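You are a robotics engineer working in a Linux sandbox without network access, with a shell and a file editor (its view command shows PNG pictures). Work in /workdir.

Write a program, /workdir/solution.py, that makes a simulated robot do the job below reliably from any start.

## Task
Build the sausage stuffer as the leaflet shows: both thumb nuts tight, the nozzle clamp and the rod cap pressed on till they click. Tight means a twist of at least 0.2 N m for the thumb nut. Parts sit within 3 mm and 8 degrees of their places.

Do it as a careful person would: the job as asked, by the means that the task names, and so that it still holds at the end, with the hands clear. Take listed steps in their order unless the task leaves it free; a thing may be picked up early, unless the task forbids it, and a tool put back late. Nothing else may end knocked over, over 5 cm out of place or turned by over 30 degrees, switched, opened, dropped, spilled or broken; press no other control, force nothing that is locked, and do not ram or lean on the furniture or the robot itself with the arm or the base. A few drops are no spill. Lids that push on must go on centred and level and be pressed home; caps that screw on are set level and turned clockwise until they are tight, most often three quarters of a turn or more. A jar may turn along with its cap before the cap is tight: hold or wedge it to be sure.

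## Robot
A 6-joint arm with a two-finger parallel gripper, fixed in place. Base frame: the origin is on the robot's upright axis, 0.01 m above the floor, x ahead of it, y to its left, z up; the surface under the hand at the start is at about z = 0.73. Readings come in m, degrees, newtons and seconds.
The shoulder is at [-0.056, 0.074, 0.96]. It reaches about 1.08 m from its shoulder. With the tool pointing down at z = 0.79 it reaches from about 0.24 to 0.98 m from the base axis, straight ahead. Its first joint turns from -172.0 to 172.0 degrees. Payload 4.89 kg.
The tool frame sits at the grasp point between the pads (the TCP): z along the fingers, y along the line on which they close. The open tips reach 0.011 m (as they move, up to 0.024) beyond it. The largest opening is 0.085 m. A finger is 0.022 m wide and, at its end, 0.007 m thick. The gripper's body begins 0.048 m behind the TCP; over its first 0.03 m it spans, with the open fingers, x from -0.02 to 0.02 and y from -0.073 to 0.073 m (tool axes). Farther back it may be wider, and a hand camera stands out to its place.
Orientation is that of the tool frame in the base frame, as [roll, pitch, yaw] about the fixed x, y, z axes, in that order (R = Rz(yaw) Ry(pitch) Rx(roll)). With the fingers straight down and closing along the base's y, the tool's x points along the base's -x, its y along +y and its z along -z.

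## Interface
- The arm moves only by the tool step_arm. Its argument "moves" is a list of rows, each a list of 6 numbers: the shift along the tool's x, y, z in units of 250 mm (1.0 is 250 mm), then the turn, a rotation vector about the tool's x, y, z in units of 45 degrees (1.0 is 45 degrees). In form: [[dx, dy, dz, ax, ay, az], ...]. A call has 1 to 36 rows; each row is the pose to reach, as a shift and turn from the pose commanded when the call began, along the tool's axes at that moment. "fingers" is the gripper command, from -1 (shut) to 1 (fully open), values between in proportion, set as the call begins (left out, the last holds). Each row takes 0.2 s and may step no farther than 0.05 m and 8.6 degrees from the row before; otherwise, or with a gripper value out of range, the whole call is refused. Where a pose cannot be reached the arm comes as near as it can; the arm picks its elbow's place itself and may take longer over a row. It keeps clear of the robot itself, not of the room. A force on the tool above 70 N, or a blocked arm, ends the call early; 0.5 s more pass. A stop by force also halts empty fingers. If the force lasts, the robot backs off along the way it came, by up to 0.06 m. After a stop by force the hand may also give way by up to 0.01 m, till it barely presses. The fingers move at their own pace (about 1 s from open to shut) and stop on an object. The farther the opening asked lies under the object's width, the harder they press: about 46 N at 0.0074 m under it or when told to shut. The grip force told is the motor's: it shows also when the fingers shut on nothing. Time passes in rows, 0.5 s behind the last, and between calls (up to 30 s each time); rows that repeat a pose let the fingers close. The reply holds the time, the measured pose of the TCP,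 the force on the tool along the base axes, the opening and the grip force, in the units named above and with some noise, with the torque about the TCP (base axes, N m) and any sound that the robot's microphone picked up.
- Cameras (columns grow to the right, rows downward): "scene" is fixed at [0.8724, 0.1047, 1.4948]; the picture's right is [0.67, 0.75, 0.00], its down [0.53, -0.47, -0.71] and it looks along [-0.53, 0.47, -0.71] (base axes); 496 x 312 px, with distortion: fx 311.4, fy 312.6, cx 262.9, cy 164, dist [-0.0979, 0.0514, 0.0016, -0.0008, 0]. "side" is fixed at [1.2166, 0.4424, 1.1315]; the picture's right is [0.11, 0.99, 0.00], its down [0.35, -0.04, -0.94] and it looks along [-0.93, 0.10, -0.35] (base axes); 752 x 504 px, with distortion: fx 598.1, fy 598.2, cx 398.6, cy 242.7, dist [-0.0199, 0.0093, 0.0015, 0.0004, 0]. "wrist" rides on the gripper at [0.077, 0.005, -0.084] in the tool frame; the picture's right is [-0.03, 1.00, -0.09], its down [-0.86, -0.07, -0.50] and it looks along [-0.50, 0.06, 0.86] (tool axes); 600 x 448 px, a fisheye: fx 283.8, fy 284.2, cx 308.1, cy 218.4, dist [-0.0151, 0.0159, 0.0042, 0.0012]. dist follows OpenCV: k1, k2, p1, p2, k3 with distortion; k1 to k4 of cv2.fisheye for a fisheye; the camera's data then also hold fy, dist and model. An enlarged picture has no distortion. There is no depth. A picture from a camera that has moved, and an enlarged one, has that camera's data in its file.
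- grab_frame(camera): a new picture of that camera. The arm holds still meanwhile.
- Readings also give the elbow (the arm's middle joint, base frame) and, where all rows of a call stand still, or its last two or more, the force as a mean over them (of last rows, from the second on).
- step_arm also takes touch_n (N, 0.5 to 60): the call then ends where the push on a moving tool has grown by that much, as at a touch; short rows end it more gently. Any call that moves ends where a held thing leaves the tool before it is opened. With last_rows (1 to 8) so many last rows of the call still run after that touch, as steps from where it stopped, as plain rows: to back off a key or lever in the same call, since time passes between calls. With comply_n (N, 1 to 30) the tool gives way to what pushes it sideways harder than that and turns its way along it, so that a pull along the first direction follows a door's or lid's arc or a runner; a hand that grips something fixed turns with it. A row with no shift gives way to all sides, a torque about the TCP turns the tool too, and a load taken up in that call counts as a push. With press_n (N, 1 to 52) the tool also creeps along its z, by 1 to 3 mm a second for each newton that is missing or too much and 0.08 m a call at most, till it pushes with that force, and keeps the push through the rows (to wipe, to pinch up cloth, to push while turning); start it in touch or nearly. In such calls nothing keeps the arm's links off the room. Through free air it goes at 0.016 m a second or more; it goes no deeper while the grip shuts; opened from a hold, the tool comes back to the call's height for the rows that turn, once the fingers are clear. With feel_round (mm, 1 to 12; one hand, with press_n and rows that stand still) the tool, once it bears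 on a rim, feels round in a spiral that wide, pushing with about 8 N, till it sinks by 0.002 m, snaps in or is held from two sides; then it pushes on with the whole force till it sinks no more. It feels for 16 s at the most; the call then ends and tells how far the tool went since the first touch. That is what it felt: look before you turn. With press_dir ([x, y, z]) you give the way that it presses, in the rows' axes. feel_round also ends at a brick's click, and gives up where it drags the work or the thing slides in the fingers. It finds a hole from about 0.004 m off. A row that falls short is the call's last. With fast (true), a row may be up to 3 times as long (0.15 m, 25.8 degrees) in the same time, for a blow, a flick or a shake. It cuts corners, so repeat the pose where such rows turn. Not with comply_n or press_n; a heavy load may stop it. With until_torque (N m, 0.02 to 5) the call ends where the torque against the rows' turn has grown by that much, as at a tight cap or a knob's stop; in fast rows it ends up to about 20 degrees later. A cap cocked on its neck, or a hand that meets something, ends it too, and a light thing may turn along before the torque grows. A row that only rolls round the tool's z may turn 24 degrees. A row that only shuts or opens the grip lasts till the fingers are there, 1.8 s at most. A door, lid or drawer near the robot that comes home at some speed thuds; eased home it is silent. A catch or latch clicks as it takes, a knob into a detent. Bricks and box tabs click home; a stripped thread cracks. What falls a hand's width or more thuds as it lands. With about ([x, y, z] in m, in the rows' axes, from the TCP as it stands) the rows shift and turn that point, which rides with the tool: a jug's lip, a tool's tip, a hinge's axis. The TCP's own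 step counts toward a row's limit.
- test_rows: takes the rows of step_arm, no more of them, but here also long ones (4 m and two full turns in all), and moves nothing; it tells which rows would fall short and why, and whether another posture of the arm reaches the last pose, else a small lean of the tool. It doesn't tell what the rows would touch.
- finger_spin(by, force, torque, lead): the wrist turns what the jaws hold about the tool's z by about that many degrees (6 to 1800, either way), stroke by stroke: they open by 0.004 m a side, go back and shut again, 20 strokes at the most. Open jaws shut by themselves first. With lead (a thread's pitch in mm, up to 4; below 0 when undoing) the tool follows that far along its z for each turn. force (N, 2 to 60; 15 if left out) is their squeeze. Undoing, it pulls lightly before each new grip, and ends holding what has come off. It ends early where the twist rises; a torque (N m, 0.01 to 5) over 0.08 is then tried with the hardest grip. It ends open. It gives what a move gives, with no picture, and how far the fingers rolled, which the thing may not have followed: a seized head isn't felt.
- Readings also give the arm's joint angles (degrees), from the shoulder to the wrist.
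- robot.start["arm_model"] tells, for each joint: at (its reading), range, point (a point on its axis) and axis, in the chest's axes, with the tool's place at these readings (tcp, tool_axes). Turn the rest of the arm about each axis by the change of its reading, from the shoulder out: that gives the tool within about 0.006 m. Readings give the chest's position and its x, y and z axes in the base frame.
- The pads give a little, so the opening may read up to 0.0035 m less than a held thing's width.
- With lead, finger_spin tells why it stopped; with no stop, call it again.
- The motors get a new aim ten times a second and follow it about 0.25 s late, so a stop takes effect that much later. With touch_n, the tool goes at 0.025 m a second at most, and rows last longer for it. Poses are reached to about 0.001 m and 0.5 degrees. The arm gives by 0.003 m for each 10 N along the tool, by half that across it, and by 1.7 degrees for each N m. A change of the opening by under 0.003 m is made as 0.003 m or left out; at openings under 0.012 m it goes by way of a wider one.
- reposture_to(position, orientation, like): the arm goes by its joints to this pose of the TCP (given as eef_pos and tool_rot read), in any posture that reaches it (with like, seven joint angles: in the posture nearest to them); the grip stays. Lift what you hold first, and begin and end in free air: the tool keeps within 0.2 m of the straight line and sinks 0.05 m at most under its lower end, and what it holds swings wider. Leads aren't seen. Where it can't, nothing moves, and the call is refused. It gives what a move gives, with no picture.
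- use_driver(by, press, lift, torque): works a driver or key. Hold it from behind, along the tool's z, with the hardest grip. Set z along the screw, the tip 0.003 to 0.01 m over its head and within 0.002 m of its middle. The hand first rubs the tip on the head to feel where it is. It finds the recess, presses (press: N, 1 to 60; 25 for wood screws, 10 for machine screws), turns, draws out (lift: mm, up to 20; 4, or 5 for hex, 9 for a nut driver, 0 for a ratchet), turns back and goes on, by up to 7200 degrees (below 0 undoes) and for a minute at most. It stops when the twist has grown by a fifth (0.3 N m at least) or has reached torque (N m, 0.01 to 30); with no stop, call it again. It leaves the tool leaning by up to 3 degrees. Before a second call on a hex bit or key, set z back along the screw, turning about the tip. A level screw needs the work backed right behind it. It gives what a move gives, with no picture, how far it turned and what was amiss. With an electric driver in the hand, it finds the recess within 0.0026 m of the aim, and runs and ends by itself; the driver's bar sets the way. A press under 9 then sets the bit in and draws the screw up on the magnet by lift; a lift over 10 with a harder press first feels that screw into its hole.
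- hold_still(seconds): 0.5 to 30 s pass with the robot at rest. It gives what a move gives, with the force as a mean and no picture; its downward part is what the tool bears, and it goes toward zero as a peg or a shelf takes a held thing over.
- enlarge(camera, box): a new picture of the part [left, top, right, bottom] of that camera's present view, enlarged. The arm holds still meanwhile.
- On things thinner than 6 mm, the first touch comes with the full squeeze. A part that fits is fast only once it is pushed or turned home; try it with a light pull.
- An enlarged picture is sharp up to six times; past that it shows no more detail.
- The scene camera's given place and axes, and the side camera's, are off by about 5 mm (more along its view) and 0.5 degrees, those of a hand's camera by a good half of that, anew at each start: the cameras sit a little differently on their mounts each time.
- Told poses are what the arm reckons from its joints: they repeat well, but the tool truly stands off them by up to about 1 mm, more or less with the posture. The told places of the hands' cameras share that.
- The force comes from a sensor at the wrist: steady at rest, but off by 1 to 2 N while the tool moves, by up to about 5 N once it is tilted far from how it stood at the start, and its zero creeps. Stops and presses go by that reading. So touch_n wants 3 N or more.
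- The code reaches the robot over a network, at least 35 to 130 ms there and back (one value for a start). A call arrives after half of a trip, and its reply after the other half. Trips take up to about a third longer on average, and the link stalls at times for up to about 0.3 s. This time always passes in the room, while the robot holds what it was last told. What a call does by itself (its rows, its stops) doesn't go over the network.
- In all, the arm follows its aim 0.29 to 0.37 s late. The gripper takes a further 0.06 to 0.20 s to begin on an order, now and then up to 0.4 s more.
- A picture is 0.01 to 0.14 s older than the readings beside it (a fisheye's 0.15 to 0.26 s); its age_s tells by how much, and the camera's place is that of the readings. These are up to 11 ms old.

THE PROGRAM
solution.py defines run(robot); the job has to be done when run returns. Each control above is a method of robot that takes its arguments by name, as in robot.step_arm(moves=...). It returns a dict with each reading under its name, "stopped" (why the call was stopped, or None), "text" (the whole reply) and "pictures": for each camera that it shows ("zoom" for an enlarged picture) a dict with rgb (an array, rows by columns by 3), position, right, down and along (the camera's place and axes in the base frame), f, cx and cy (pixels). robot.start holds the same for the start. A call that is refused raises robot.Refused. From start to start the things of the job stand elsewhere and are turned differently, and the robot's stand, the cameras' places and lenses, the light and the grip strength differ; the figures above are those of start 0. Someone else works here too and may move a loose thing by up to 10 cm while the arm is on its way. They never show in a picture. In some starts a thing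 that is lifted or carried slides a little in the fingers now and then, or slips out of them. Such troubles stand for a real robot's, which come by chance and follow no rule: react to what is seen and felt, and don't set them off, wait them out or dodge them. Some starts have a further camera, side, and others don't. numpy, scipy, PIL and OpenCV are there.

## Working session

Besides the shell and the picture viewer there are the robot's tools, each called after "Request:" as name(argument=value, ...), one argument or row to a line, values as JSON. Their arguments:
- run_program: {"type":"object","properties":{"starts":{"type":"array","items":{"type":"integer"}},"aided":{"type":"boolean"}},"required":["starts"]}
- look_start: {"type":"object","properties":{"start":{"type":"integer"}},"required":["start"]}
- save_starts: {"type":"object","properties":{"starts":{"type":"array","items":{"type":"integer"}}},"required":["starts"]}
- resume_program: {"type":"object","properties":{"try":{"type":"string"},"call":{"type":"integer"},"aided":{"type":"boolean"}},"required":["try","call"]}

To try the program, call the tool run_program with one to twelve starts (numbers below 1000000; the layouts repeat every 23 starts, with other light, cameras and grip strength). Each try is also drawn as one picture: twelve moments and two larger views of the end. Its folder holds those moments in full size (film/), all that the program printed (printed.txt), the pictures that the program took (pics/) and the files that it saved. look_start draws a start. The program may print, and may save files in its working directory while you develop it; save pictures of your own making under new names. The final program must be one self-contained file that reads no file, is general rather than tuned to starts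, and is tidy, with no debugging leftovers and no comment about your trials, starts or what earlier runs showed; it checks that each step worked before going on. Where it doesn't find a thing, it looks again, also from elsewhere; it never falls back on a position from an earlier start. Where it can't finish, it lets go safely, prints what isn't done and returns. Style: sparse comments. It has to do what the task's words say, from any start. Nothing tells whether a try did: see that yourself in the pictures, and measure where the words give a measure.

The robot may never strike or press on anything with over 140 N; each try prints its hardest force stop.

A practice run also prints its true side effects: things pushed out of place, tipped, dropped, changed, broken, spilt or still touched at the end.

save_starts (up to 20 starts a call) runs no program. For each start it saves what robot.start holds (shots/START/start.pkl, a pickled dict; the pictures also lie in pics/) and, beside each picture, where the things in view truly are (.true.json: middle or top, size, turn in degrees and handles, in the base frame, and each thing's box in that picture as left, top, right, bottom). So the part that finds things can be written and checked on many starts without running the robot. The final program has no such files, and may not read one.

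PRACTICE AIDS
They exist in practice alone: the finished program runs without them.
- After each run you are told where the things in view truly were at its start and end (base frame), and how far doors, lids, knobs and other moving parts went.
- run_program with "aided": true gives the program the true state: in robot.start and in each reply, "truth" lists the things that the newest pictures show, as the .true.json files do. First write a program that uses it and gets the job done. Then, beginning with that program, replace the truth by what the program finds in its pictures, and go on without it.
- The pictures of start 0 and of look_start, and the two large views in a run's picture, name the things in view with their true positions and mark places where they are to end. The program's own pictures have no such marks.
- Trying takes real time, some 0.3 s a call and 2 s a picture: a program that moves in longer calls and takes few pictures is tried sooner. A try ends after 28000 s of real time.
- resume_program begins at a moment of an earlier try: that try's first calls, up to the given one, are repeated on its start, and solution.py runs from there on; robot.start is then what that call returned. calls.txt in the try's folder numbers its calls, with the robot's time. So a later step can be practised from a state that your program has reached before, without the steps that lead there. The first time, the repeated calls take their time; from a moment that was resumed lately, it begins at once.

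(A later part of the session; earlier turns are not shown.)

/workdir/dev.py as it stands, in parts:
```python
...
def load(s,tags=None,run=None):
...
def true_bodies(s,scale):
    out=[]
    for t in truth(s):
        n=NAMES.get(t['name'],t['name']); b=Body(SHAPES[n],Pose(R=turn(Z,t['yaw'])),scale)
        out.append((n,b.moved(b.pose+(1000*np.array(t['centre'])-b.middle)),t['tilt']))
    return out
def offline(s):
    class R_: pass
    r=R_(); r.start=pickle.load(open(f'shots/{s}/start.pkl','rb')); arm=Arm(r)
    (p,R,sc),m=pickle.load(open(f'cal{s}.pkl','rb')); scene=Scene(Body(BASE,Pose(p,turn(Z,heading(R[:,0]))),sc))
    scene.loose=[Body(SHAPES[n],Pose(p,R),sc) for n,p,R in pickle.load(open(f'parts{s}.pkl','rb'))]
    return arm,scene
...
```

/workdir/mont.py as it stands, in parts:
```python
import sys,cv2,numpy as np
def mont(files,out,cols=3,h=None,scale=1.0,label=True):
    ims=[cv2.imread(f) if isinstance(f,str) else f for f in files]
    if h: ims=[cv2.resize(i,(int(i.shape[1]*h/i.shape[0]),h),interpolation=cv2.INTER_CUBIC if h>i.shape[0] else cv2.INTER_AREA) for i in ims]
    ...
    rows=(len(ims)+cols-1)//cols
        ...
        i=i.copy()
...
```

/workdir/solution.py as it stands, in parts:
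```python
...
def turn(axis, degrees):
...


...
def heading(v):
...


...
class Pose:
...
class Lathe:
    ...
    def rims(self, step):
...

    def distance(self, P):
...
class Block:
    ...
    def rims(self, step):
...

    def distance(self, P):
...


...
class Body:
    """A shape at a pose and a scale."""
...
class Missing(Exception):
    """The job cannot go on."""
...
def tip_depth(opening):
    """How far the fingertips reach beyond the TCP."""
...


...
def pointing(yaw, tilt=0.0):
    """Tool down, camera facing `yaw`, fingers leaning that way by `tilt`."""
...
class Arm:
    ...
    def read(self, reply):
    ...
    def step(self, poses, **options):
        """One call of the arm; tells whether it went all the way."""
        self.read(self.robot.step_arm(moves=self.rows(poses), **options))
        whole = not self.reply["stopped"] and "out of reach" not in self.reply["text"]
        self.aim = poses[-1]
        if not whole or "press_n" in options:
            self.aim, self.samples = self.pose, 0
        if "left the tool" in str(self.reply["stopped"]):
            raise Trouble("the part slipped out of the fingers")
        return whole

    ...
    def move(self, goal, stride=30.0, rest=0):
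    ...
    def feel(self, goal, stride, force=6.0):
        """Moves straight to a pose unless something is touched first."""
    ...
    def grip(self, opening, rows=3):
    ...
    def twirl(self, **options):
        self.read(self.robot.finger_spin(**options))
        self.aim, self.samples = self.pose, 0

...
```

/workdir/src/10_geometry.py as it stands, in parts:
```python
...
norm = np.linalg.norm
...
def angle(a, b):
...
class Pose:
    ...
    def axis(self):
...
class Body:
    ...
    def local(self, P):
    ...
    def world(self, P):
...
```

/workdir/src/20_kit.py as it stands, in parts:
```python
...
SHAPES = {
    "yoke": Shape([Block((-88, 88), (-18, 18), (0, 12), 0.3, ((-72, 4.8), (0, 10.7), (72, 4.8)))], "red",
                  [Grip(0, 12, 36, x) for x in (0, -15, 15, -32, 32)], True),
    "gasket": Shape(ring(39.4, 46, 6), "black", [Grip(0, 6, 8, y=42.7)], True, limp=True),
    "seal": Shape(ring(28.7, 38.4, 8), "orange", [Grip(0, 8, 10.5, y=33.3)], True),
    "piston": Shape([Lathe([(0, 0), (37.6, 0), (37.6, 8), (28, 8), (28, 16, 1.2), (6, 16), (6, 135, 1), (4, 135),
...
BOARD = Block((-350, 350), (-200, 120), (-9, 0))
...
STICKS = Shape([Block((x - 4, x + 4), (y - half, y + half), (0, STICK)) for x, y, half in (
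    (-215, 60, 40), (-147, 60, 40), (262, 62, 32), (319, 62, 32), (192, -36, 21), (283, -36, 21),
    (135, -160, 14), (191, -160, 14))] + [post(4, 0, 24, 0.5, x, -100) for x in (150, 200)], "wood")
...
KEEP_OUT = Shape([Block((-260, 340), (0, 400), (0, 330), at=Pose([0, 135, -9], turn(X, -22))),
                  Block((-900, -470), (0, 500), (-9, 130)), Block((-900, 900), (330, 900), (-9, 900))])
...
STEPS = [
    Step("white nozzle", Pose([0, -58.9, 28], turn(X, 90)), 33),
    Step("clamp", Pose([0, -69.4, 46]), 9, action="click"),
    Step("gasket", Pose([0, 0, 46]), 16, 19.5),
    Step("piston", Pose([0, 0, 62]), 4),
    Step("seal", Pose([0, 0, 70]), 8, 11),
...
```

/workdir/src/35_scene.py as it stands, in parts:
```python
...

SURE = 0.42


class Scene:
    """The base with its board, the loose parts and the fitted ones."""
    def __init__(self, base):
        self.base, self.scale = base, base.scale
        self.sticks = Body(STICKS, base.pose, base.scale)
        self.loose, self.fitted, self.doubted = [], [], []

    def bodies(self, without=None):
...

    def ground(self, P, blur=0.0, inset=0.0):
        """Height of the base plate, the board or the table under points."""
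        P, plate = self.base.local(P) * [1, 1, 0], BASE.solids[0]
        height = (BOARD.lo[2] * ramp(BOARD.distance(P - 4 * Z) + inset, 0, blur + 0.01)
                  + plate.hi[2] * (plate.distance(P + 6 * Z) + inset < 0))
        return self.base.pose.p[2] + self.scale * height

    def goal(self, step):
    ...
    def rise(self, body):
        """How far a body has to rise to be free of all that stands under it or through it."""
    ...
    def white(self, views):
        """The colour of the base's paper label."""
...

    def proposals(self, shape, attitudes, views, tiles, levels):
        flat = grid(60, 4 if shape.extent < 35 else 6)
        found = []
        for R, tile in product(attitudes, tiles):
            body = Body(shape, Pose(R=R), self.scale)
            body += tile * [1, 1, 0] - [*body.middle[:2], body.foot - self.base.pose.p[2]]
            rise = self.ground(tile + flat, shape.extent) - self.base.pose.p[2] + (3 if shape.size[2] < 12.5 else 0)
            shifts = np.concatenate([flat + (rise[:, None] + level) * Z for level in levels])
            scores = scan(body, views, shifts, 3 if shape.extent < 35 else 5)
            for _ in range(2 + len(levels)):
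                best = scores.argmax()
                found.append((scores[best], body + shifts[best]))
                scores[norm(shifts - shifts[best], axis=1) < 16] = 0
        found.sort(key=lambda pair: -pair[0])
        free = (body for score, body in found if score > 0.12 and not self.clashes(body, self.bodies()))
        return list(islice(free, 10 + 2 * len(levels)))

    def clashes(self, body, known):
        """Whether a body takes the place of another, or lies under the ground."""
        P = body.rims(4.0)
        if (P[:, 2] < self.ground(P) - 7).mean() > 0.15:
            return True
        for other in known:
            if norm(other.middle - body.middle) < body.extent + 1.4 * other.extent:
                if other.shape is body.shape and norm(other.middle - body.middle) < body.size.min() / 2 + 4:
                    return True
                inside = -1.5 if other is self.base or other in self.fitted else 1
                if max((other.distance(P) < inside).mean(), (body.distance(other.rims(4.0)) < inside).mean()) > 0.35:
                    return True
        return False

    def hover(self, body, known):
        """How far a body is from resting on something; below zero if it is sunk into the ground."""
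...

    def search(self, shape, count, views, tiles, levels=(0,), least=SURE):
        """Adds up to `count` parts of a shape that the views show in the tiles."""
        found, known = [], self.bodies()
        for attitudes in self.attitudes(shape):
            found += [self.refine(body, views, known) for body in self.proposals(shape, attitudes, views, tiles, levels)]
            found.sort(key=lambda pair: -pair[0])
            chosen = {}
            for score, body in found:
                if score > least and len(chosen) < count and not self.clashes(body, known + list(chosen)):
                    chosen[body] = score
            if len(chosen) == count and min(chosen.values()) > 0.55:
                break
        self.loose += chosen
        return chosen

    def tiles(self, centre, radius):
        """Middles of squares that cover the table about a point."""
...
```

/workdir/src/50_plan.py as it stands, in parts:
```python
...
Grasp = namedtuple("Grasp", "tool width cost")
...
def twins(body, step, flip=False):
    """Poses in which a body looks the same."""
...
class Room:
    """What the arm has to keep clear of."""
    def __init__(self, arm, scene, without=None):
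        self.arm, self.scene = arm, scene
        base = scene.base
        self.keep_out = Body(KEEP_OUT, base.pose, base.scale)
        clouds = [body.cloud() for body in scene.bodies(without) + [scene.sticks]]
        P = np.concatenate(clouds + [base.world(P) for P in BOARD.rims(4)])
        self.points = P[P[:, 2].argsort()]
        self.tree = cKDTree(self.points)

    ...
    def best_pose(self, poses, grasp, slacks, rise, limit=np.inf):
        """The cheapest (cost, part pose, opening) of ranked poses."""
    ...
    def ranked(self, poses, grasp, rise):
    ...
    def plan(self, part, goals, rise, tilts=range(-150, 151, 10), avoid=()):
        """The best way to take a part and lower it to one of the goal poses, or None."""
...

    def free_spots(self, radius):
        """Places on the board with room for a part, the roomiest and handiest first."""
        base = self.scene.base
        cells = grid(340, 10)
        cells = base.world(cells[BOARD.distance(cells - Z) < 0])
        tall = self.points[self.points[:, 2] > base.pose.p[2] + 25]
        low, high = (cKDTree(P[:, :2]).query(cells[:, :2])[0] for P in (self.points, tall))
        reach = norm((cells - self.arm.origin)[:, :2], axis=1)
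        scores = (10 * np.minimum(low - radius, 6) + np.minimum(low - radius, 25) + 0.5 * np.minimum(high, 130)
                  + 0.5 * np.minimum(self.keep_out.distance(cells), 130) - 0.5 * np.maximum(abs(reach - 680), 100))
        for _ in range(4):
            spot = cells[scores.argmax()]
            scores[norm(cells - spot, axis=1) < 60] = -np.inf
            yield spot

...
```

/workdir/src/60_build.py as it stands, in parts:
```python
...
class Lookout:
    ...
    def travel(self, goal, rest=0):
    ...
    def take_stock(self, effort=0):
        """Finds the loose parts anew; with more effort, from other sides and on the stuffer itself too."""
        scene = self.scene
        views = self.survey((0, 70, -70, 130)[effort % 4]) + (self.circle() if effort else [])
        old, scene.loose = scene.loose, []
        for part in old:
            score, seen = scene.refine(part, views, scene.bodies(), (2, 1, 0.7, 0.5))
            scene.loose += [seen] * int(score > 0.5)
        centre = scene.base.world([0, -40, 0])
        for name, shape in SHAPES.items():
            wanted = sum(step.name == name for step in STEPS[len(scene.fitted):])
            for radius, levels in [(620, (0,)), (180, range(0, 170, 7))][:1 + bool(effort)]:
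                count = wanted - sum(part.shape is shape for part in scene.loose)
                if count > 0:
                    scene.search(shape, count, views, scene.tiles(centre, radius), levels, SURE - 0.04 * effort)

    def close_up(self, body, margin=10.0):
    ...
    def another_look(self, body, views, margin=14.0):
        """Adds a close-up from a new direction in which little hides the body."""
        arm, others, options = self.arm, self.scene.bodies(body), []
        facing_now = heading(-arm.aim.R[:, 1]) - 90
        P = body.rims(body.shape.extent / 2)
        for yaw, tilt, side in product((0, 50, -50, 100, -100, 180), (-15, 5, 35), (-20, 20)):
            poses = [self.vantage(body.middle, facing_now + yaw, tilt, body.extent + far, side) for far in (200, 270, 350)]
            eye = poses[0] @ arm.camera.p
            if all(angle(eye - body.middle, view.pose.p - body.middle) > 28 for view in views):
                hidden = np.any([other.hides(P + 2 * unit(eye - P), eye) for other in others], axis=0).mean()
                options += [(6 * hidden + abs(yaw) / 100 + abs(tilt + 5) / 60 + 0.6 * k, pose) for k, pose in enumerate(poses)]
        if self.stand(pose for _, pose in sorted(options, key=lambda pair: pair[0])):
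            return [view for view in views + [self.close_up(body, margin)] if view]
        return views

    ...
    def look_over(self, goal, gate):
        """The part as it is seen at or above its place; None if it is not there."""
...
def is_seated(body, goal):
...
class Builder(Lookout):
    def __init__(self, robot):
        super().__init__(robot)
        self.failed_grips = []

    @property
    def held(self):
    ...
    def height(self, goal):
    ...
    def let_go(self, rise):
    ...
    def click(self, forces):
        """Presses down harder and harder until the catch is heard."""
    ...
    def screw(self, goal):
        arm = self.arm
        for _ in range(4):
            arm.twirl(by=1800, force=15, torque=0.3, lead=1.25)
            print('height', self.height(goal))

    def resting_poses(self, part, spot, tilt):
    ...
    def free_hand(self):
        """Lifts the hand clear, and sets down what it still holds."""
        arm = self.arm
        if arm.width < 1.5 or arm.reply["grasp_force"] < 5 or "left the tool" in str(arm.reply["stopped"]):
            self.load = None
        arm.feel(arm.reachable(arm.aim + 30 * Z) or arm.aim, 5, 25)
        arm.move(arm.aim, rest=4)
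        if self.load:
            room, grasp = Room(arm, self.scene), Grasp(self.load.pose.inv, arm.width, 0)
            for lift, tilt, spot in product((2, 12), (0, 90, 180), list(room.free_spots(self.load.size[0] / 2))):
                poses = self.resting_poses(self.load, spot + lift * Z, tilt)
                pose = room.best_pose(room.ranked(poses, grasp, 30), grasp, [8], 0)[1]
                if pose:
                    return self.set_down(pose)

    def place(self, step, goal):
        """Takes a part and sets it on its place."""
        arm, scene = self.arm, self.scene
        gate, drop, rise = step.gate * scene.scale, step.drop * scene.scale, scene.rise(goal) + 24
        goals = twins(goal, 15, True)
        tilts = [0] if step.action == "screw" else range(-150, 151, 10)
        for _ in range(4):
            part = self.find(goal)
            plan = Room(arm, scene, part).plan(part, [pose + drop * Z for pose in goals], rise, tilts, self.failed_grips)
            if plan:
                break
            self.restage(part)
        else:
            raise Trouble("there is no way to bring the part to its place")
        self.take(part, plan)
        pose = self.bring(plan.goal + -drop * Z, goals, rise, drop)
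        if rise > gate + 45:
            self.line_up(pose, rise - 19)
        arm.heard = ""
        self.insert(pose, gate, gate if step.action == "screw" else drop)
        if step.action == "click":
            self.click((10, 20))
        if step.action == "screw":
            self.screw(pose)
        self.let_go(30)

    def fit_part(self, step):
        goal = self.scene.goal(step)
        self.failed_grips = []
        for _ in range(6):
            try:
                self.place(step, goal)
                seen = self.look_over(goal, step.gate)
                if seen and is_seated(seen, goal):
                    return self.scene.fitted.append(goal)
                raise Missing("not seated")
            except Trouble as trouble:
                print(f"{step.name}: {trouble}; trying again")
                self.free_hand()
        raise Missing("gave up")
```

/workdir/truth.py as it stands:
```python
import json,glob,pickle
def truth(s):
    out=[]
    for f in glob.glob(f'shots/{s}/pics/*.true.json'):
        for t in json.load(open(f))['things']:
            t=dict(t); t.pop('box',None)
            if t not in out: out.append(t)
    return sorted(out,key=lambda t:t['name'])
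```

```bash
cd /workdir; export OMP_NUM_THREADS=1 OPENBLAS_NUM_THREADS=1
cat > t_plan.py <<'EOF'
from dev import *
def one(s):
    arm,scene=offline(s); out=f'start {s}: '
    for st in STEPS:
        t=time.time(); part=[b for b in scene.loose if b.shape is SHAPES[st.name]][0]; goal=scene.goal(st); rise=scene.rise(goal)
        room=Room(arm,scene,part); p=room.plan(part,[g+st.drop*scene.scale*Z for g in twins(goal,15,True)],rise+24,**({'tilts':[0]} if st.action=='screw' else {}))
        if p: out+=f'{st.name[:5]} c{p.cost:.1f} g{p.grasp.cost:.1f} t{np.degrees(np.arctan2(p.grasp.tool.axis[0],-p.grasp.tool.axis[2])):.0f} {time.time()-t:.0f}s| '
        else: out+=f'{st.name} NONE {time.time()-t:.0f}s| '
        scene.loose.remove(part); scene.fitted.append(goal)
    return out+'\n'
from multiprocessing import Pool
print(''.join(Pool(2).map(one,[int(a) for a in sys.argv[1:]])))
EOF
cat > t_search.py <<'EOF'
from dev import *
def one(s):
    V,b,m=load(s,['find','base','survey']); sc=Scene(b); w=sc.white(V); V=[v for v in V if v.tag!='base']
    for v in V: v.white=w
    T=true_bodies(s,b.scale); out=f'start {s}: '; t0=time.time()
    for n,sh in SHAPES.items():
        t=time.time(); c=2 if n in('sleeve','nut','washer') else 1
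        A=sc.search(sh,c,V,sc.tiles(b.world([0,-40,0]),620)); L=[]
        for a,x in A.items():
            e=min([norm(a.middle-p.middle) for k,p,tl in T if k==n] or [0])
            if x<0.56 or e>2.5: L.append('%.2f e%.1f t%d h%.1f'%(x,e,angle(a.pose.axis,Z),sc.hover(a,sc.bodies(a)))+str(b.local(a.middle).round()))
        if L or len(A)<c: out+=f'{n[:6]}[{",".join(L)}{" MISSING" if len(A)<c else ""}] '
    return out+'%.0fs'%(time.time()-t0)
from multiprocessing import Pool
print('\n'.join(Pool(2).map(one,[int(a) for a in sys.argv[1:]])))
EOF
python3 t_plan.py 0 7; python3 t_search.py 0 1 2 3 4 5 6 7
```

```text
start 0: white c4.8 g2.1 t-50 0s| clamp c3.8 g2.9 t0 0s| gaske c4.3 g3.9 t0 1s| pisto c2.1 g2.1 t0 0s| seal c12.9 g5.2 t-50 3s| disc c6.9 g3.4 t40 3s| barre c7.4 g3.4 t50 4s| sleev c4.2 g2.1 t0 4s| sleev c4.2 g2.1 t0 4s| yoke c5.1 g3.9 t-20 2s| bush c3.9 g3.7 t0 2s| washe c5.9 g5.7 t0 1s| washe c5.9 g5.7 t0 1s| nut c3.4 g2.9 t0 0s| nut c2.8 g2.7 t0 0s| buffe c3.4 g2.9 t0 2s| palm  c3.6 g3.6 t0 0s| cap c3.3 g3.3 t0 1s| blue  c2.7 g2.1 t0 1s| yello c2.4 g2.1 t0 0s| 
start 7: white nozzle NONE 3s| clamp c3.7 g3.3 t0 0s| gaske c4.1 g3.9 t0 1s| pisto c3.3 g2.1 t30 0s| seal c13.3 g6.5 t-50 2s| disc c7.1 g3.4 t40 2s| barre c7.3 g3.4 t50 3s| sleev c4.3 g2.1 t0 2s| sleev c4.8 g2.1 t20 3s| yoke c4.9 g3.2 t30 1s| bush c9.1 g4.9 t-60 4s| washe c5.9 g5.7 t0 1s| washe c5.9 g5.7 t0 1s| nut c2.7 g2.7 t0 0s| nut c3.1 g2.9 t0 0s| buffe c6.2 g4.0 t30 2s| palm  c3.6 g3.6 t0 0s| cap c3.4 g3.3 t0 1s| blue  c2.6 g2.3 t0 1s| yello c2.3 g2.3 t0 0s| 

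start 0: 42s
start 1: gasket[0.64 e2.6 t0 h1.0[-181.   59.   10.]] piston[0.54 e0.7 t0 h0.3[172.  75.  82.]] barrel[0.55 e3.6 t5 h-2.0[-343.  141.   42.]] white [0.52 e1.3 t2 h0.6[-301. -181.   41.]] palm g[0.50 e0.9 t0 h-0.2[-225.  -63.    9.]] washer[0.63 e486.3 t89 h2.1[-180.  241.    4.]] 156s
start 2: palm g[0.55 e0.7 t0 h0.1[-120. -164.    9.]] 36s
start 3: piston[0.55 e0.7 t0 h0.3[177.  80.  82.]] 53s
start 4: piston[0.42 e0.6 t0 h0.6[155.  75.  82.]] 103s
start 5: 38s
start 6: piston[0.50 e1.7 t0 h0.1[165.  68.  82.]] barrel[0.55 e2.3 t5 h0.9[-328.  141.   46.]] palm g[0.58 e2.7 t12 h2.9[-366. -203.    8.]] bush[0.70 e2.8 t1 h-2.0[382.   5.  -0.]] 118s
start 7: 43s
```

Request:
resume_program(
  try="014_start0",
  call=309,
)

```text
start 0: the program ran to its end; ended at 758 s after 44 calls; force stops 0; side effects: none; picture: runs/015_start0/film.png
truly, at the start (base frame, m): barrel gasket middle [0.197, 0.692, 0.749], turned 5.0 degrees; stuffer piston middle [0.521, 0.718, 0.816], turned 50.0 degrees; piston seal middle [0.64, 0.73, 0.75], turned 5.0 degrees; piston disc middle [0.048, 0.563, 0.747], turned -92.0 degrees; steel barrel middle [0.085, 0.701, 0.784], turned -52.0 degrees; spacer sleeve middle [0.63, 0.523, 0.774], turned 62.0 degrees; spacer sleeve middle [0.341, 0.436, 0.766], turned -27.0 degrees; stuffer yoke middle [0.579, 0.632, 0.752], turned 178.0 degrees; guide bush middle [0.691, 0.529, 0.749], turned 176.0 degrees; steel washer middle [0.514, 0.508, 0.748], turned 5.0 degrees; steel washer middle [0.565, 0.514, 0.748], turned -168.0 degrees; rubber buffer middle [0.267, 0.458, 0.745], turned 6.0 degrees; palm grip middle [0.206, 0.53, 0.747], turned 137.0 degrees; white nozzle middle [0.092, 0.508, 0.777],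 turned 75.0 degrees; yellow nozzle middle [0.16, 0.426, 0.768], turned -14.0 degrees; blue nozzle middle [0.064, 0.445, 0.777], turned -3.0 degrees
truly, at the end (base frame, m): barrel gasket middle [0.374, 0.645, 0.785], turned -12.0 degrees; stuffer piston middle [0.373, 0.644, 0.875], turned 56.0 degrees; piston seal middle [0.373, 0.644, 0.809], turned 5.0 degrees; piston disc middle [0.373, 0.645, 0.821], turned -43.0 degrees; steel barrel middle [0.373, 0.645, 0.833], turned -106.0 degrees; spacer sleeve middle [0.441, 0.65, 0.843], turned 81.0 degrees; spacer sleeve middle [0.305, 0.64, 0.843], turned -26.0 degrees; stuffer yoke middle [0.49, 0.537, 0.75], turned -110.0 degrees; guide bush middle [0.374, 0.645, 0.84], turned -151.0 degrees; steel washer middle [0.511, 0.5, 0.748], turned 4.0 degrees; steel washer middle [0.562, 0.505, 0.748], turned -169.0 degrees; rubber buffer middle [0.264, 0.453, 0.745], turned 5.0 degrees; palm grip middle [0.203, 0.527, 0.747], turned 136.0 degrees; white nozzle middle [0.377, 0.551, 0.765], turned -179.0 degrees; yellow nozzle middle [0.16, 0.425, 0.768], turned -14.0 degrees; blue nozzle middle [0.061, 0.443, 0.777], turned -4.0 degrees
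```

```bash
cd /workdir; sed 's/ T\[[^]]*\]//' runs/015_start0/log.txt | cut -c1-200 | head -48
```

```text
  #311 t673 4  p[391.3 601.6 981.2] F[ 0.8 -0.8 -0.9] w41.6 g0 
STEP 10 bush real 899
  #312 t677 15  p[ 512.9  612.8 1006.7] F[ 0.2 -0.7 -1.4] w41.6 g0 
  #313 t682 23  p[635.9 603.3 856.7] F[ 0.2  0.  -1.8] w41.6 g0 
  #315 t686 15  p[697.9 527.8 856.6] F[ 0.2 -0.4 -1.2] w41.6 g0 
  #316 t691 20  p[745.6 455.  856.1] F[ 0.2 -0.5 -1.1] w41.6 g0 
SEARCH bush 1 2 1 [(0.67, [320.0, -168.0, 10.0], 0)] 0s
SEE inspect bush [314, 317] at [688.4 517.  749.9] d[ -2.6 -11.7   0.3] rot[-0.2  0.3  0.1] tilt 0.0 sup 0.86 tint 0.58
PLAN bush c3.9 g3.7 tilt 0 tip [ 0.    0.   13.64] w 30.3 op 16 1.6s
  #318 t694 1 {'fingers': 0.09} p[745.6 455.  856.1] F[ 0.2 -0.5 -1.1] w46.8 g0 
  #319 t698 16  p[688.4 517.2 793.5] F[-0.3 -0.2 -1.2] w46.8 g0 
  #321 t700 4 {'touch_n': 6.0} p[688.3 517.4 777.5] F[ 0.1 -0.6 -0.9] w46.8 g0 
  #322 t702 3 {'fingers': -1.0} p[688.3 517.4 778. ] F[ 0.1 -0.4 -0.1] w30.0 g46 
  #323 t704 5 {'touch_n': 15} p[688.1 517.  797. ] F[ 0.3 -0.9 -2. ] w30.0 g46 
  #324 t709 24  p[ 373.4  651.5 1014.5] F[ 0.1 -0.4 -2. ] w30.0 g46 
SEE load bush [325] at [372.9 651.8 986.6] d[-0.1  0.6 -0.2] rot[-0.1 -0.  -0. ] tilt 0.3 sup 0.73 tint 0.95
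  #326 t710 1  p[ 373.4  651.6 1014.3] F[ 0.1 -0.5 -1.6] w30.0 g45 
  #327 t712 4 {'touch_n': 6.0} p[373.6 651.5 995.7] F[ 0.  -0.6 -1.2] w30.0 g45 
  #328 t713 4  p[373.6 651.6 995.9] F[ 0.1 -0.8 -1.3] w30.0 g45 
SEE load bush [329] at [373.3 651.7 968. ] d[-0.  0. -0.] rot[ 0.  -0.  -0.1] tilt 0.2 sup 0.69 tint 0.95
  #330 t714 1 {'touch_n': 6.0} p[374.3 650.9 995.7] F[-0.1 -1.1 -1.7] w30.0 g46 
  #331 t716 6 {'touch_n': 6.0} p[374.5 651.5 991.3] F[-0.4 -0.7 -0.4] w30.0 g46 {'stopped': "stopped in row 3: TOUCH"}
  #332 t717 4  p[374.1 650.4 991.3] F[-0.4 -0.8 -1.3] w30.0 g46 
SEE load bush [333] at [373.7 650.4 963.4] d[ 0.2  0.  -0. ] rot[-0.1  1.5 -0. ] tilt 1.4 sup 0.59 tint 0.92
  #334 t719 5 {'touch_n': 6.0} p[372.9 650.1 969.6] F[-0.6 -1.  -1.5] w30.0 g46 
  #335 t721 4  p[372.9 650.1 969.6] F[-0.7 -1.1 -1.6] w30.0 g45 
SEE load bush [336] at [372.8 650.6 941.7] d[ 0. -0. -0.] rot[ 0.   0.  -0.1] tilt 0.2 sup 0.68 tint 0.92
  #337 t722 1 {'touch_n': 6.0} p[372.9 650.1 969.6] F[-0.7 -1.2 -1.6] w30.0 g46 
  #338 t724 5 {'touch_n': 7} p[373.2 650.3 961.2] F[-1.  -1.2 -1.7] w30.0 g46 
  #339 t726 8 {'touch_n': 7} p[372.9 650.2 921.9] F[-0.2 -1.7 -0.8] w30.0 g46 
  #340 t727 4 {'touch_n': 7} p[373.2 650.2 914.3] F[-0.2 -1.4 -1.4] w30.0 g46 
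SINK True h -3.6
  #341 t729 3 {'fingers': -0.11} p[373.2 650.2 914.3] F[-0.2 -0.8 -1.2] w38.0 g0 
  #342 t731 3  p[373.4 650.2 924.5] F[ 0.2 -0.7 -1.6] w38.0 g0 
  #343 t733 7  p[373.5 650.6 954.9] F[ 0.1 -0.6 -1.6] w38.0 g0 
  #345 t737 16  p[ 318.8  634.8 1006.8] F[-0.2 -0.3 -0.8] w38.0 g0 
  #346 t740 13  p[ 299.   627.7 1007.2] F[-0.4 -1.  -1.1] w38.0 g0 
  #348 t744 15  p[ 373.3  655.7 1006.7] F[-0.6 -0.9 -1.2] w38.0 g0 
  #349 t749 20  p[ 447.8  673.4 1006.8] F[-0.2 -1.  -1.4] w38.0 g0 
  #351 t753 15  p[ 444.   662.8 1007.3] F[-0.2 -0.6 -1.4] w38.0 g0 
  #352 t758 20  p[ 440.7  651.8 1007. ] F[-0.1 -1.  -1. ] w38.0 g0 
SEE over bush FAILED[344, 347, 350, 353] at [373.3 650.7 890.1] d[0. 0. 0.] rot[0. 0. 0.] tilt 0.0 sup 0.09 tint 0.12
Traceback (most recent call last):
  File "solution.py", line 1691, in run
    B.fit_part(step)
    ~~~~~~~~~~^^^^^^
  File "solution.py", line 1590, in fit_part
    raise Missing("not seated")
```

```bash
cd /workdir
python3 - <<'EOF'
import re
p='src/35_scene.py'; s=open(p).read()
s=s.replace("SURE = 0.42\n\n\n","")
s=s.replace("self.sticks = Body(STICKS, base.pose, base.scale)","self.sticks, self.keep_out = (Body(shape, base.pose, base.scale) for shape in (STICKS, KEEP_OUT))")
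s=s.replace("if (P[:, 2] < self.ground(P) - 7).mean() > 0.15:","if (P[:, 2] < self.ground(P) - 7).mean() > 0.15 or self.keep_out.distance(P).max() < -10:")
s=s.replace("least=SURE","least=0.33").replace("min(chosen.values()) > 0.55:","min(chosen.values()) > (0.55 if shape.extent < 25 else 0.45):")
s=s.replace('''        """Whether a body takes the place of another, or lies under the ground."""''','''        """Whether a body takes the place of another, or lies under the ground or behind the leaflet."""''')
open(p,'w').write(s)
p='src/20_kit.py'; s=open(p).read()
s=s.replace('"wood")\nLABEL','"wood")\nLABEL')
open(p,'w').write(s)
p='src/50_plan.py'; s=open(p).read()
s=s.replace('''        self.arm, self.scene = arm, scene
        base = scene.base
        self.keep_out = Body(KEEP_OUT, base.pose, base.scale)
''','''        self.arm, self.scene, self.keep_out = arm, scene, scene.keep_out
''').replace("[base.world(P) for P in BOARD.rims(4)]","[scene.base.world(P) for P in BOARD.rims(4)]")
s=s.replace('''    def free_spots(''','''    def poke(self, point, tilts):
        """The best tool pose that sets the shut fingertips on a point, or None."""
        turned = [(pointing(yaw, tilt), [11 * np.sign(tilt), 0, tip_depth(0)])
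                  for yaw, tilt in product(range(0, 360, 15), tilts)]
        bare = Grasp(Pose(), 0, 0)
        poses = self.ranked([Pose(point - R @ tip, R) for R, tip in turned], bare, 40)
        return self.best_pose(poses, bare, [0], 0)[1]

    def free_spots(''')
open(p,'w').write(s)
p='src/60_build.py'; s=open(p).read()
s=s.replace("heading(-arm.aim.R[:, 1]) - 90","heading(arm.aim.R[:, 1]) - 90").replace(", levels, SURE - 0.04 * effort)",", levels)")
s=s.replace('''        if step.action == "click":
            self.click((10, 20))
        if step.action == "screw":
            self.screw(pose)
        self.let_go(30)
''','''        self.is_fast = step.action == "lay" or (self.click((10, 20)) if step.action == "click" else self.screw(pose))
        self.let_go(30)
''')
s=s.replace("""            print('height', self.height(goal))
""","""            print('height', self.height(goal), arm.reply['text'].split('\\n')[0])
        return True
""")
s=s.replace("        self.failed_grips = []\n\n    @property","        self.failed_grips, self.is_fast = [], False\n\n    @property")
s=s[:s.index('    def fit_part(')]+'''    def touch_down(self, point, height, tilts):
        """Lowers the shut fingertips onto a point from a height above it; tells whether they touched."""
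        arm = self.arm
        tool = Room(arm, self.scene).poke(point + 2 * Z, tilts)
        if not tool:
            return False
        self.travel(tool + (height + 60) * Z)
        arm.grip(0)
        arm.move(tool + height * Z, 20, rest=3)
        return not arm.feel(tool + -5 * Z, 2)

    def press_home(self, goal, gate):
        arm = self.arm
        arm.heard = ""
        if self.touch_down(goal.world(goal.shape.size[2] * Z), gate + 6, [0]):
            self.is_fast = self.click((20, 35, 52, 52))
        arm.move(arm.aim + 45 * Z, 10, rest=5)

    def tamp(self, goal, gate):
        """Pats a rubber ring down all round."""
        arm, (bore, height) = self.arm, goal.shape.solids[0].plain[-1]
        for yaw in range(0, 360, 45):
            self.touch_down(goal.world(turn(Z, yaw) @ [bore + 8, 0, height]), gate + 5, (0, 30, -30, 50, -50))
            arm.move(arm.aim + 20 * Z, 10)

    def fit_part(self, step):
        scene, goal = self.scene, self.scene.goal(step)
        self.failed_grips, self.is_fast = [], step.action == "lay"
        mend = in_play = False
        for _ in range(14):
            try:
                seen = self.look_over(goal, step.gate) if in_play else None
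                if seen and is_seated(seen, goal) and self.is_fast:
                    return scene.fitted.append(goal)
                centred = seen and norm((seen.middle - goal.middle)[:2]) < 2.5
                if mend and step.name in ("gasket", "seal"):
                    mend = False
                    self.tamp(goal, step.gate)
                elif mend and centred and step.action == "click":
                    mend = False
                    self.press_home(goal, step.gate)
                else:
                    if seen and not scene.clashes(seen, scene.loose):
                        scene.loose.append(seen)
                    elif in_play and scene.lacking(goal.shape):
                        self.take_stock()
                    in_play = True
                    self.place(step, goal)
                    mend = True
            except Trouble as trouble:
                print(f"{step.name}: {trouble}; trying again")
                self.free_hand()
                in_play = scene.lacking(goal.shape) > 0
        raise Missing(f"the {step.name} could not be fitted")
'''
s=s.replace('''        for name, shape in SHAPES.items():
            wanted = sum(step.name == name for step in STEPS[len(scene.fitted):])
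            for radius, levels in [(620, (0,)), (180, range(0, 170, 7))][:1 + bool(effort)]:
                count = wanted - sum(part.shape is shape for part in scene.loose)
                if count > 0:
                    scene.search(shape, count, views, scene.tiles(centre, radius), levels)
''','''        for (radius, levels), shape in product([(620, [0]), (180, range(0, 170, 7))][:1 + effort], SHAPES.values()):
            if scene.lacking(shape):
                scene.search(shape, scene.lacking(shape), views, scene.tiles(centre, radius), levels)
''')
open(p,'w').write(s)
p='src/35_scene.py'; s=open(p).read()
s=s.replace('''    def ground(''','''    def lacking(self, shape):
        """How many parts of a shape are still to be fitted, but not known to lie anywhere."""
        wanted = sum(SHAPES[step.name] is shape for step in STEPS[len(self.fitted):])
        return max(wanted - sum(part.shape is shape for part in self.loose), 0)

    def ground(''')
open(p,'w').write(s)
EOF
cat > lg.py <<'EOF'
"""lg.py RUNPREFIX : compact anomalies per run"""
import sys,glob,re
for d in sorted(glob.glob(f'runs/{sys.argv[1]}*'),key=lambda d:int(d.split('start')[1])):
    L=open(d+'/log.txt').read().split('\n'); step=''; out=[]; t=''; n=''
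    for l in L:
        m=re.match(r'  #(\d+) t(\d+)',l)
        if m:
            n,t=m.groups()
            if ('stopped' in l and 'TOUCH' not in l and 'finger_spin' not in l and 'left the tool' not in l) or 'out of reach' in l or 'thud' in l or 'crack' in l: out.append(f'[{step}#{n}] '+l[l.rindex('{'):][:90])
        elif l.startswith('STEP'): step=l.split()[1]; real=l.split()[-1]
        elif l.startswith('SEE'):
            sup=float(l.split('sup ')[1].split()[0]); dd=[float(x) for x in re.search(r' d\[(.*?)\]',l)[1].split()]; rr=[float(x) for x in re.search(r'rot\[(.*?)\]',l)[1].split()]
            if 'load gasket' not in l and ('FAILED' in l or sup<0.5 or max(map(abs,dd))>(3.5 if 'inspect' in l else 2.2) or max(map(abs,rr[:2]))>(8 if 'inspect' in l else 4)): out.append(f'[{step}#{n}] '+re.sub(r' +',' ',re.sub(r'\[[\d, ]*\] at \[.*?\]','',l[4:])))
        elif l.startswith('PLAN'):
            if 'none' in l: out.append(f'[{step}#{n}] '+l)
        elif l.startswith('SINK'):
            if 'False' in l or float(l.split()[-1])<-2.5: out.append(f'[{step}#{n}] '+l)
        elif l.startswith('SEARCH'):
            if (step and ' 1 [' not in l) or '[]' in l and not step: out.append(f'[{step}#{n}] '+l.replace('.0,',',').replace('.0]',']'))
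        elif l.strip() and not l.startswith(('    ','Traceback','INFO')): out.append(f'[{step}#{n}] '+l.strip()[:150])
    print(f'== {d[5:]} last step {step} t={t} real={real if step else 0}'); mx=int(sys.argv[2]) if len(sys.argv)>2 else 14
    print('\n'.join(out if len(out)<=mx else out[:mx-3]+[f'... {len(out)-mx} more']+out[-3:]))
EOF
python3 build.py x_dev.py x_try.py; python3 -c "import ast;ast.parse(open('solution.py').read())"
```

```text
(no output)
```

Request:
run_program(
  starts=[1,2,7],
)

```text
start 1: the program ran to its end; ended at 1148 s after 643 calls; force stops 0; side effects: none; picture: runs/016_start1/film.png
truly, at the start (base frame, m): barrel gasket middle [0.391, 0.555, 0.757], turned -1.0 degrees; stuffer piston middle [0.728, 0.569, 0.824], turned -12.0 degrees; piston seal middle [0.838, 0.553, 0.758], turned -1.0 degrees; piston disc middle [0.269, 0.469, 0.755], turned -138.0 degrees; steel barrel middle [0.24, 0.633, 0.788], turned -90.0 degrees; spacer sleeve middle [0.517, 0.286, 0.773], turned -15.0 degrees; spacer sleeve middle [0.924, 0.397, 0.773], turned -153.0 degrees; stuffer yoke middle [0.807, 0.452, 0.76], turned 18.0 degrees; guide bush middle [0.567, 0.329, 0.756], turned 31.0 degrees; steel washer middle [0.691, 0.343, 0.755], turned -1.0 degrees; steel washer middle [0.743, 0.342, 0.755], turned -1.0 degrees; rubber buffer middle [0.889, 0.35, 0.753], turned -9.0 degrees; palm grip middle [0.349, 0.44, 0.755], turned 126.0 degrees; white nozzle middle [0.276, 0.33, 0.784], turned -176.0 degrees; yellow nozzle middle [0.34, 0.288, 0.776], turned -178.0 degrees; blue nozzle middle [0.342, 0.343, 0.784], turned 162.0 degrees
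truly, at the end (base frame, m): barrel gasket middle [0.564, 0.498, 0.793], turned -12.0 degrees; stuffer piston middle [0.478, 0.531, 0.771], turned -79.0 degrees; piston seal middle [0.838, 0.553, 0.758], turned -1.0 degrees; piston disc middle [0.269, 0.469, 0.755], turned -138.0 degrees; steel barrel middle [0.24, 0.633, 0.788], turned -90.0 degrees; spacer sleeve middle [0.517, 0.286, 0.773], turned -15.0 degrees; spacer sleeve middle [0.924, 0.397, 0.773], turned -153.0 degrees; stuffer yoke middle [0.807, 0.452, 0.76], turned 18.0 degrees; guide bush middle [0.567, 0.329, 0.756], turned 31.0 degrees; steel washer middle [0.691, 0.343, 0.755], turned -1.0 degrees; steel washer middle [0.743, 0.342, 0.755], turned -1.0 degrees; rubber buffer middle [0.889, 0.35, 0.753], turned -9.0 degrees; palm grip middle [0.349, 0.44, 0.755], turned 126.0 degrees; white nozzle middle [0.563, 0.405, 0.773], turned 179.0 degrees; yellow nozzle middle [0.34, 0.288, 0.776], turned -178.0 degrees; blue nozzle middle [0.342, 0.343, 0.784], turned 162.0 degrees
solution.py:487: RuntimeWarning: invalid value encountered in cast
  u, v = (((a[:, k, None] + b[:, k]) / depth).astype(np.int32) for k in (0, 1))
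solution.py:487: RuntimeWarning: divide by zero encountered in divide
  u, v = (((a[:, k, None] + b[:, k]) / depth).astype(np.int32) for k in (0, 1))

start 2: the program ran to its end; ended at 1680 s after 651 calls; force stops 0; side effects: none; picture: runs/016_start2/film.png
truly, at the start (base frame, m): barrel gasket middle [0.302, 0.576, 0.752], turned 5.0 degrees; stuffer piston middle [0.638, 0.624, 0.819], turned 128.0 degrees; piston seal middle [0.75, 0.62, 0.753], turned 5.0 degrees; piston disc middle [0.141, 0.472, 0.748], turned 97.0 degrees; steel barrel middle [0.198, 0.578, 0.787], turned 138.0 degrees; spacer sleeve middle [0.536, 0.34, 0.768], turned 95.0 degrees; spacer sleeve middle [0.499, 0.39, 0.777], turned 31.0 degrees; stuffer yoke middle [0.718, 0.523, 0.754], turned -156.0 degrees; guide bush middle [0.786, 0.425, 0.751], turned -104.0 degrees; steel washer middle [0.624, 0.398, 0.75], turned 6.0 degrees; steel washer middle [0.678, 0.399, 0.75], turned -1.0 degrees; rubber buffer middle [0.633, 0.343, 0.739], turned -55.0 degrees; palm grip middle [0.38, 0.37, 0.75], turned -107.0 degrees; white nozzle middle [0.28, 0.406, 0.779], turned 155.0 degrees; yellow nozzle middle [0.325, 0.459, 0.779], turned -10.0 degrees; blue nozzle middle [0.221, 0.46, 0.779], turned -110.0 degrees
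truly, at the end (base frame, m): barrel gasket middle [0.479, 0.536, 0.788], turned 26.0 degrees; stuffer piston middle [0.48, 0.537, 0.879], turned 118.0 degrees; piston seal middle [0.48, 0.537, 0.812], turned -31.0 degrees; piston disc middle [0.48, 0.538, 0.825], turned 43.0 degrees; steel barrel middle [0.48, 0.537, 0.837], turned 160.0 degrees; spacer sleeve middle [0.411, 0.53, 0.846], turned 102.0 degrees; spacer sleeve middle [0.549, 0.543, 0.846], turned 36.0 degrees; stuffer yoke middle [0.48, 0.537, 0.888], turned -175.0 degrees; guide bush middle [0.48, 0.536, 0.893], turned -83.0 degrees; steel washer middle [0.549, 0.543, 0.895], turned -46.0 degrees; steel washer middle [0.411, 0.53, 0.895], turned -41.0 degrees; rubber buffer middle [0.633, 0.341, 0.739], turned -58.0 degrees; palm grip middle [0.38, 0.37, 0.75], turned -107.0 degrees; white nozzle middle [0.487, 0.442, 0.768], turned 4.0 degrees; yellow nozzle middle [0.324, 0.459, 0.779], turned -10.0 degrees; blue nozzle middle [0.221, 0.46, 0.779], turned -110.0 degrees

start 7: the program ran to its end; ended at 2125 s after 1086 calls; force stops 0; side effects: none; picture: runs/016_start7/film.png
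truly, at the start (base frame, m): barrel gasket middle [0.438, 0.64, 0.757], turned -4.0 degrees; stuffer piston middle [0.808, 0.631, 0.825], turned -152.0 degrees; piston seal middle [0.894, 0.612, 0.758], turned -4.0 degrees; piston disc middle [0.313, 0.582, 0.755], turned -8.0 degrees; steel barrel middle [0.299, 0.671, 0.792], turned 169.0 degrees; spacer sleeve middle [0.599, 0.436, 0.782], turned 153.0 degrees; spacer sleeve middle [0.944, 0.336, 0.774], turned -86.0 degrees; stuffer yoke middle [0.839, 0.498, 0.757], turned 147.0 degrees; guide bush middle [0.887, 0.332, 0.752], turned 173.0 degrees; steel washer middle [0.73, 0.404, 0.755], turned -8.0 degrees; steel washer middle [0.788, 0.405, 0.755], turned 18.0 degrees; rubber buffer middle [0.966, 0.446, 0.744], turned -146.0 degrees; palm grip middle [0.417, 0.52, 0.755], turned 111.0 degrees; white nozzle middle [0.374, 0.449, 0.785], turned -101.0 degrees; yellow nozzle middle [0.346, 0.376, 0.776], turned -100.0 degrees; blue nozzle middle [0.261, 0.417, 0.785], turned 117.0 degrees
truly, at the end (base frame, m): barrel gasket middle [0.438, 0.64, 0.757], turned -4.0 degrees; stuffer piston middle [0.808, 0.631, 0.825], turned -152.0 degrees; piston seal middle [0.894, 0.612, 0.758], turned -4.0 degrees; piston disc middle [0.313, 0.582, 0.755], turned -8.0 degrees; steel barrel middle [0.299, 0.671, 0.792], turned 169.0 degrees; spacer sleeve middle [0.599, 0.436, 0.782], turned 153.0 degrees; spacer sleeve middle [0.944, 0.336, 0.774], turned -86.0 degrees; stuffer yoke middle [0.839, 0.498, 0.757], turned 147.0 degrees; guide bush middle [0.887, 0.332, 0.752], turned 173.0 degrees; steel washer middle [0.73, 0.404, 0.755], turned -8.0 degrees; steel washer middle [0.788, 0.405, 0.755], turned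 18.0 degrees; rubber buffer middle [0.966, 0.446, 0.744], turned -146.0 degrees; palm grip middle [0.417, 0.52, 0.755], turned 111.0 degrees; white nozzle middle [0.436, 0.447, 0.785], turned -105.0 degrees; yellow nozzle middle [0.346, 0.376, 0.776], turned -100.0 degrees; blue nozzle middle [0.261, 0.417, 0.785], turned 117.0 degrees
```

```bash
cd /workdir; python3 lg.py 016 20; grep -m6 -A1 finger_spin runs/016_start2/log.txt | cut -c1-420
```

```text
== 016_start1 last step 3 t=1148 real=818
[#50] SEARCH barrel 1 26 43 [] 45s
[0#75] SINK False h 29.2
[0#85] SINK False h 29.8
[0#88] {'stopped': 'stopped in row 6: it sank and bears again, or is held from two sides; the com
[0#90] SINK False h 28.3
[0#98] SINK False h 30.2
[0#101] {'stopped': 'stopped in row 6: it sank and bears again, or is held from two sides; the com
[0#103] SINK False h 28.7
[0#103] white nozzle: the part does not go in; trying again
[0#133] SINK False h 26.0
[0#134] load white nozzle d[12.9 -0.6 13. ] rot[ 0.7 26.8 -0.1] tilt 63.4 sup 0.53 tint 0.31
[0#144] over white nozzle FAILED d[0. 0. 0.] rot[0. 0. 0.] tilt 90.1 sup 0.15 tint 0.86
[0#174] SEARCH barrel 1 26 43 [(0.5, [-341, 139, 44], 5)] 5s
[0#174] SEARCH white nozzle 1 26 43 [(0.39, [-2, -101, 36], 124)] 78s
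[0#174] SEARCH palm grip 1 26 43 [(0.49, [286, 59, 9], 3)] 4s
[0#174] SEARCH washer 1 26 43 [(0.63, [135, -162, 11], 4)] 29s
[3#282] SINK False h 1.8
... 32 more
[3#641] File "solution.py", line 1568, in place
[3#641] File "solution.py", line 1347, in find
[3#641] <run_path>.Missing: a part is nowhere to be seen
== 016_start2 last step 15 t=1680 real=3212
[1#100] SINK False h 1.9
[1#110] SINK False h 1.7
[1#113] {'stopped': 'stopped in row 6: it sank and bears again, or is held from two sides; the com
[4#188] load seal d[ 0.2 0.2 -0.7] rot[-0.2 1. -0.3] tilt 0.9 sup 0.44 tint 0.83
[5#216] load disc d[ 0. 0. -0.] rot[ 0. -0. 0.] tilt 0.2 sup 0.42 tint 0.76
[8#280] inspect sleeve d[-6.9 -0.8 -0.2] rot[-10.3 8.3 87.3] tilt 0.0 sup 0.71 tint 0.99
[9#325] SINK False h 11.9
[9#334] SINK False h 10.8
[9#337] {'stopped': 'stopped in row 6: it sank and bears again, or is held from two sides; the com
[13#438] height 4.483458663534861 clock: 858.7
[13#439] height 1.8791894427317857 clock: 924.8
[13#440] height 1.0865305813973691 clock: 962.2
[13#441] height 1.0848196330839528 clock: 975.2
[14#465] height 3.907289269201101 clock: 1084.3
[14#466] height 1.7098204256577674 clock: 1149.8
[14#467] height 1.4078434967310614 clock: 1186.8
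[14#468] height 1.3083526072339282 clock: 1200.0
... 14 more
[15#651] File "solution.py", line 1732, in run
[15#651] File "solution.py", line 1637, in fit_part
[15#651] <run_path>.Missing: the buffer could not be fitted
== 016_start7 last step 0 t=2124 real=159
[0#53] PLAN none white nozzle 2.6s
[0#71] PLAN none white nozzle 2.7s
[0#89] PLAN none white nozzle 2.5s
[0#107] PLAN none white nozzle 2.4s
[0#122] white nozzle: there is no way to bring the part to its place; trying again
[0#127] PLAN none white nozzle 2.5s
[0#145] PLAN none white nozzle 2.3s
[0#163] PLAN none white nozzle 2.5s
[0#181] PLAN none white nozzle 2.3s
[0#196] white nozzle: there is no way to bring the part to its place; trying again
[0#201] PLAN none white nozzle 2.6s
[0#219] PLAN none white nozzle 2.7s
[0#237] PLAN none white nozzle 2.7s
[0#255] PLAN none white nozzle 2.5s
[0#270] white nozzle: there is no way to bring the part to its place; trying again
[0#275] PLAN none white nozzle 2.7s
[0#293] PLAN none white nozzle 3.1s
... 53 more
[0#1086] File "solution.py", line 1732, in run
[0#1086] File "solution.py", line 1637, in fit_part
[0#1086] <run_path>.Missing: the white nozzle could not be fitted
  #438 t859 finger_spin {'by': 1800, 'force': 15, 'torque': 0.3, 'lead': 1.25} p[548.1 542.  929.6] F[-0.2  0.7 -0.1] T[-0.12 -0.04  0.02] w42.9 g0 {'fingers rolled': 1050.0, 'strokes': 7}
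height 4.483458663534861 clock: 858.7
  #439 t925 finger_spin {'by': 1800, 'force': 15, 'torque': 0.3, 'lead': 1.25} p[548.7 542.3 927. ] F[-0.2  0.6 -0.4] T[-0.11 -0.02  0.01] w41.4 g0 {'fingers rolled': 900.0, 'strokes': 6}
height 1.8791894427317857 clock: 924.8
  #440 t962 finger_spin {'by': 1800, 'force': 15, 'torque': 0.3, 'lead': 1.25} p[548.3 541.8 926.2] F[ 0.2  0.8 -0.2] T[-0.08  0.06  0.  ] w41.4 g0 {'stopped': 'the twist at the wrist rose to the torque asked for', 'fingers rolled': 226.0, 'strokes': 4}
height 1.0865305813973691 clock: 962.2
  #441 t975 finger_spin {'by': 1800, 'force': 15, 'torque': 0.3, 'lead': 1.25} p[548.3 541.8 926.2] F[ 0.3  0.6 -0.1] T[-0.08  0.04  0.  ] w41.4 g0 {'stopped': 'the twist at the wrist rose to the torque asked for', 'fingers rolled': 0.0, 'strokes': 2}
height 1.0848196330839528 clock: 975.2
--
  #465 t1084 finger_spin {'by': 1800, 'force': 15, 'torque': 0.3, 'lead': 1.25} p[410.8 530.7 929.1] F[ 0.   0.1 -0.1] T[-0.07  0.09  0.  ] w41.4 g0 {'fingers rolled': 1060.0, 'strokes': 7}
height 3.907289269201101 clock: 1084.3
  #466 t1150 finger_spin {'by': 1800, 'force': 15, 'torque': 0.3, 'lead': 1.25} p[410.3 530.  926.9] F[ 0.2  0.5 -0.2] T[-0.04  0.06  0.  ] w41.4 g0 {'fingers rolled': 900.0, 'strokes': 6}
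height 1.7098204256577674 clock: 1149.8
```

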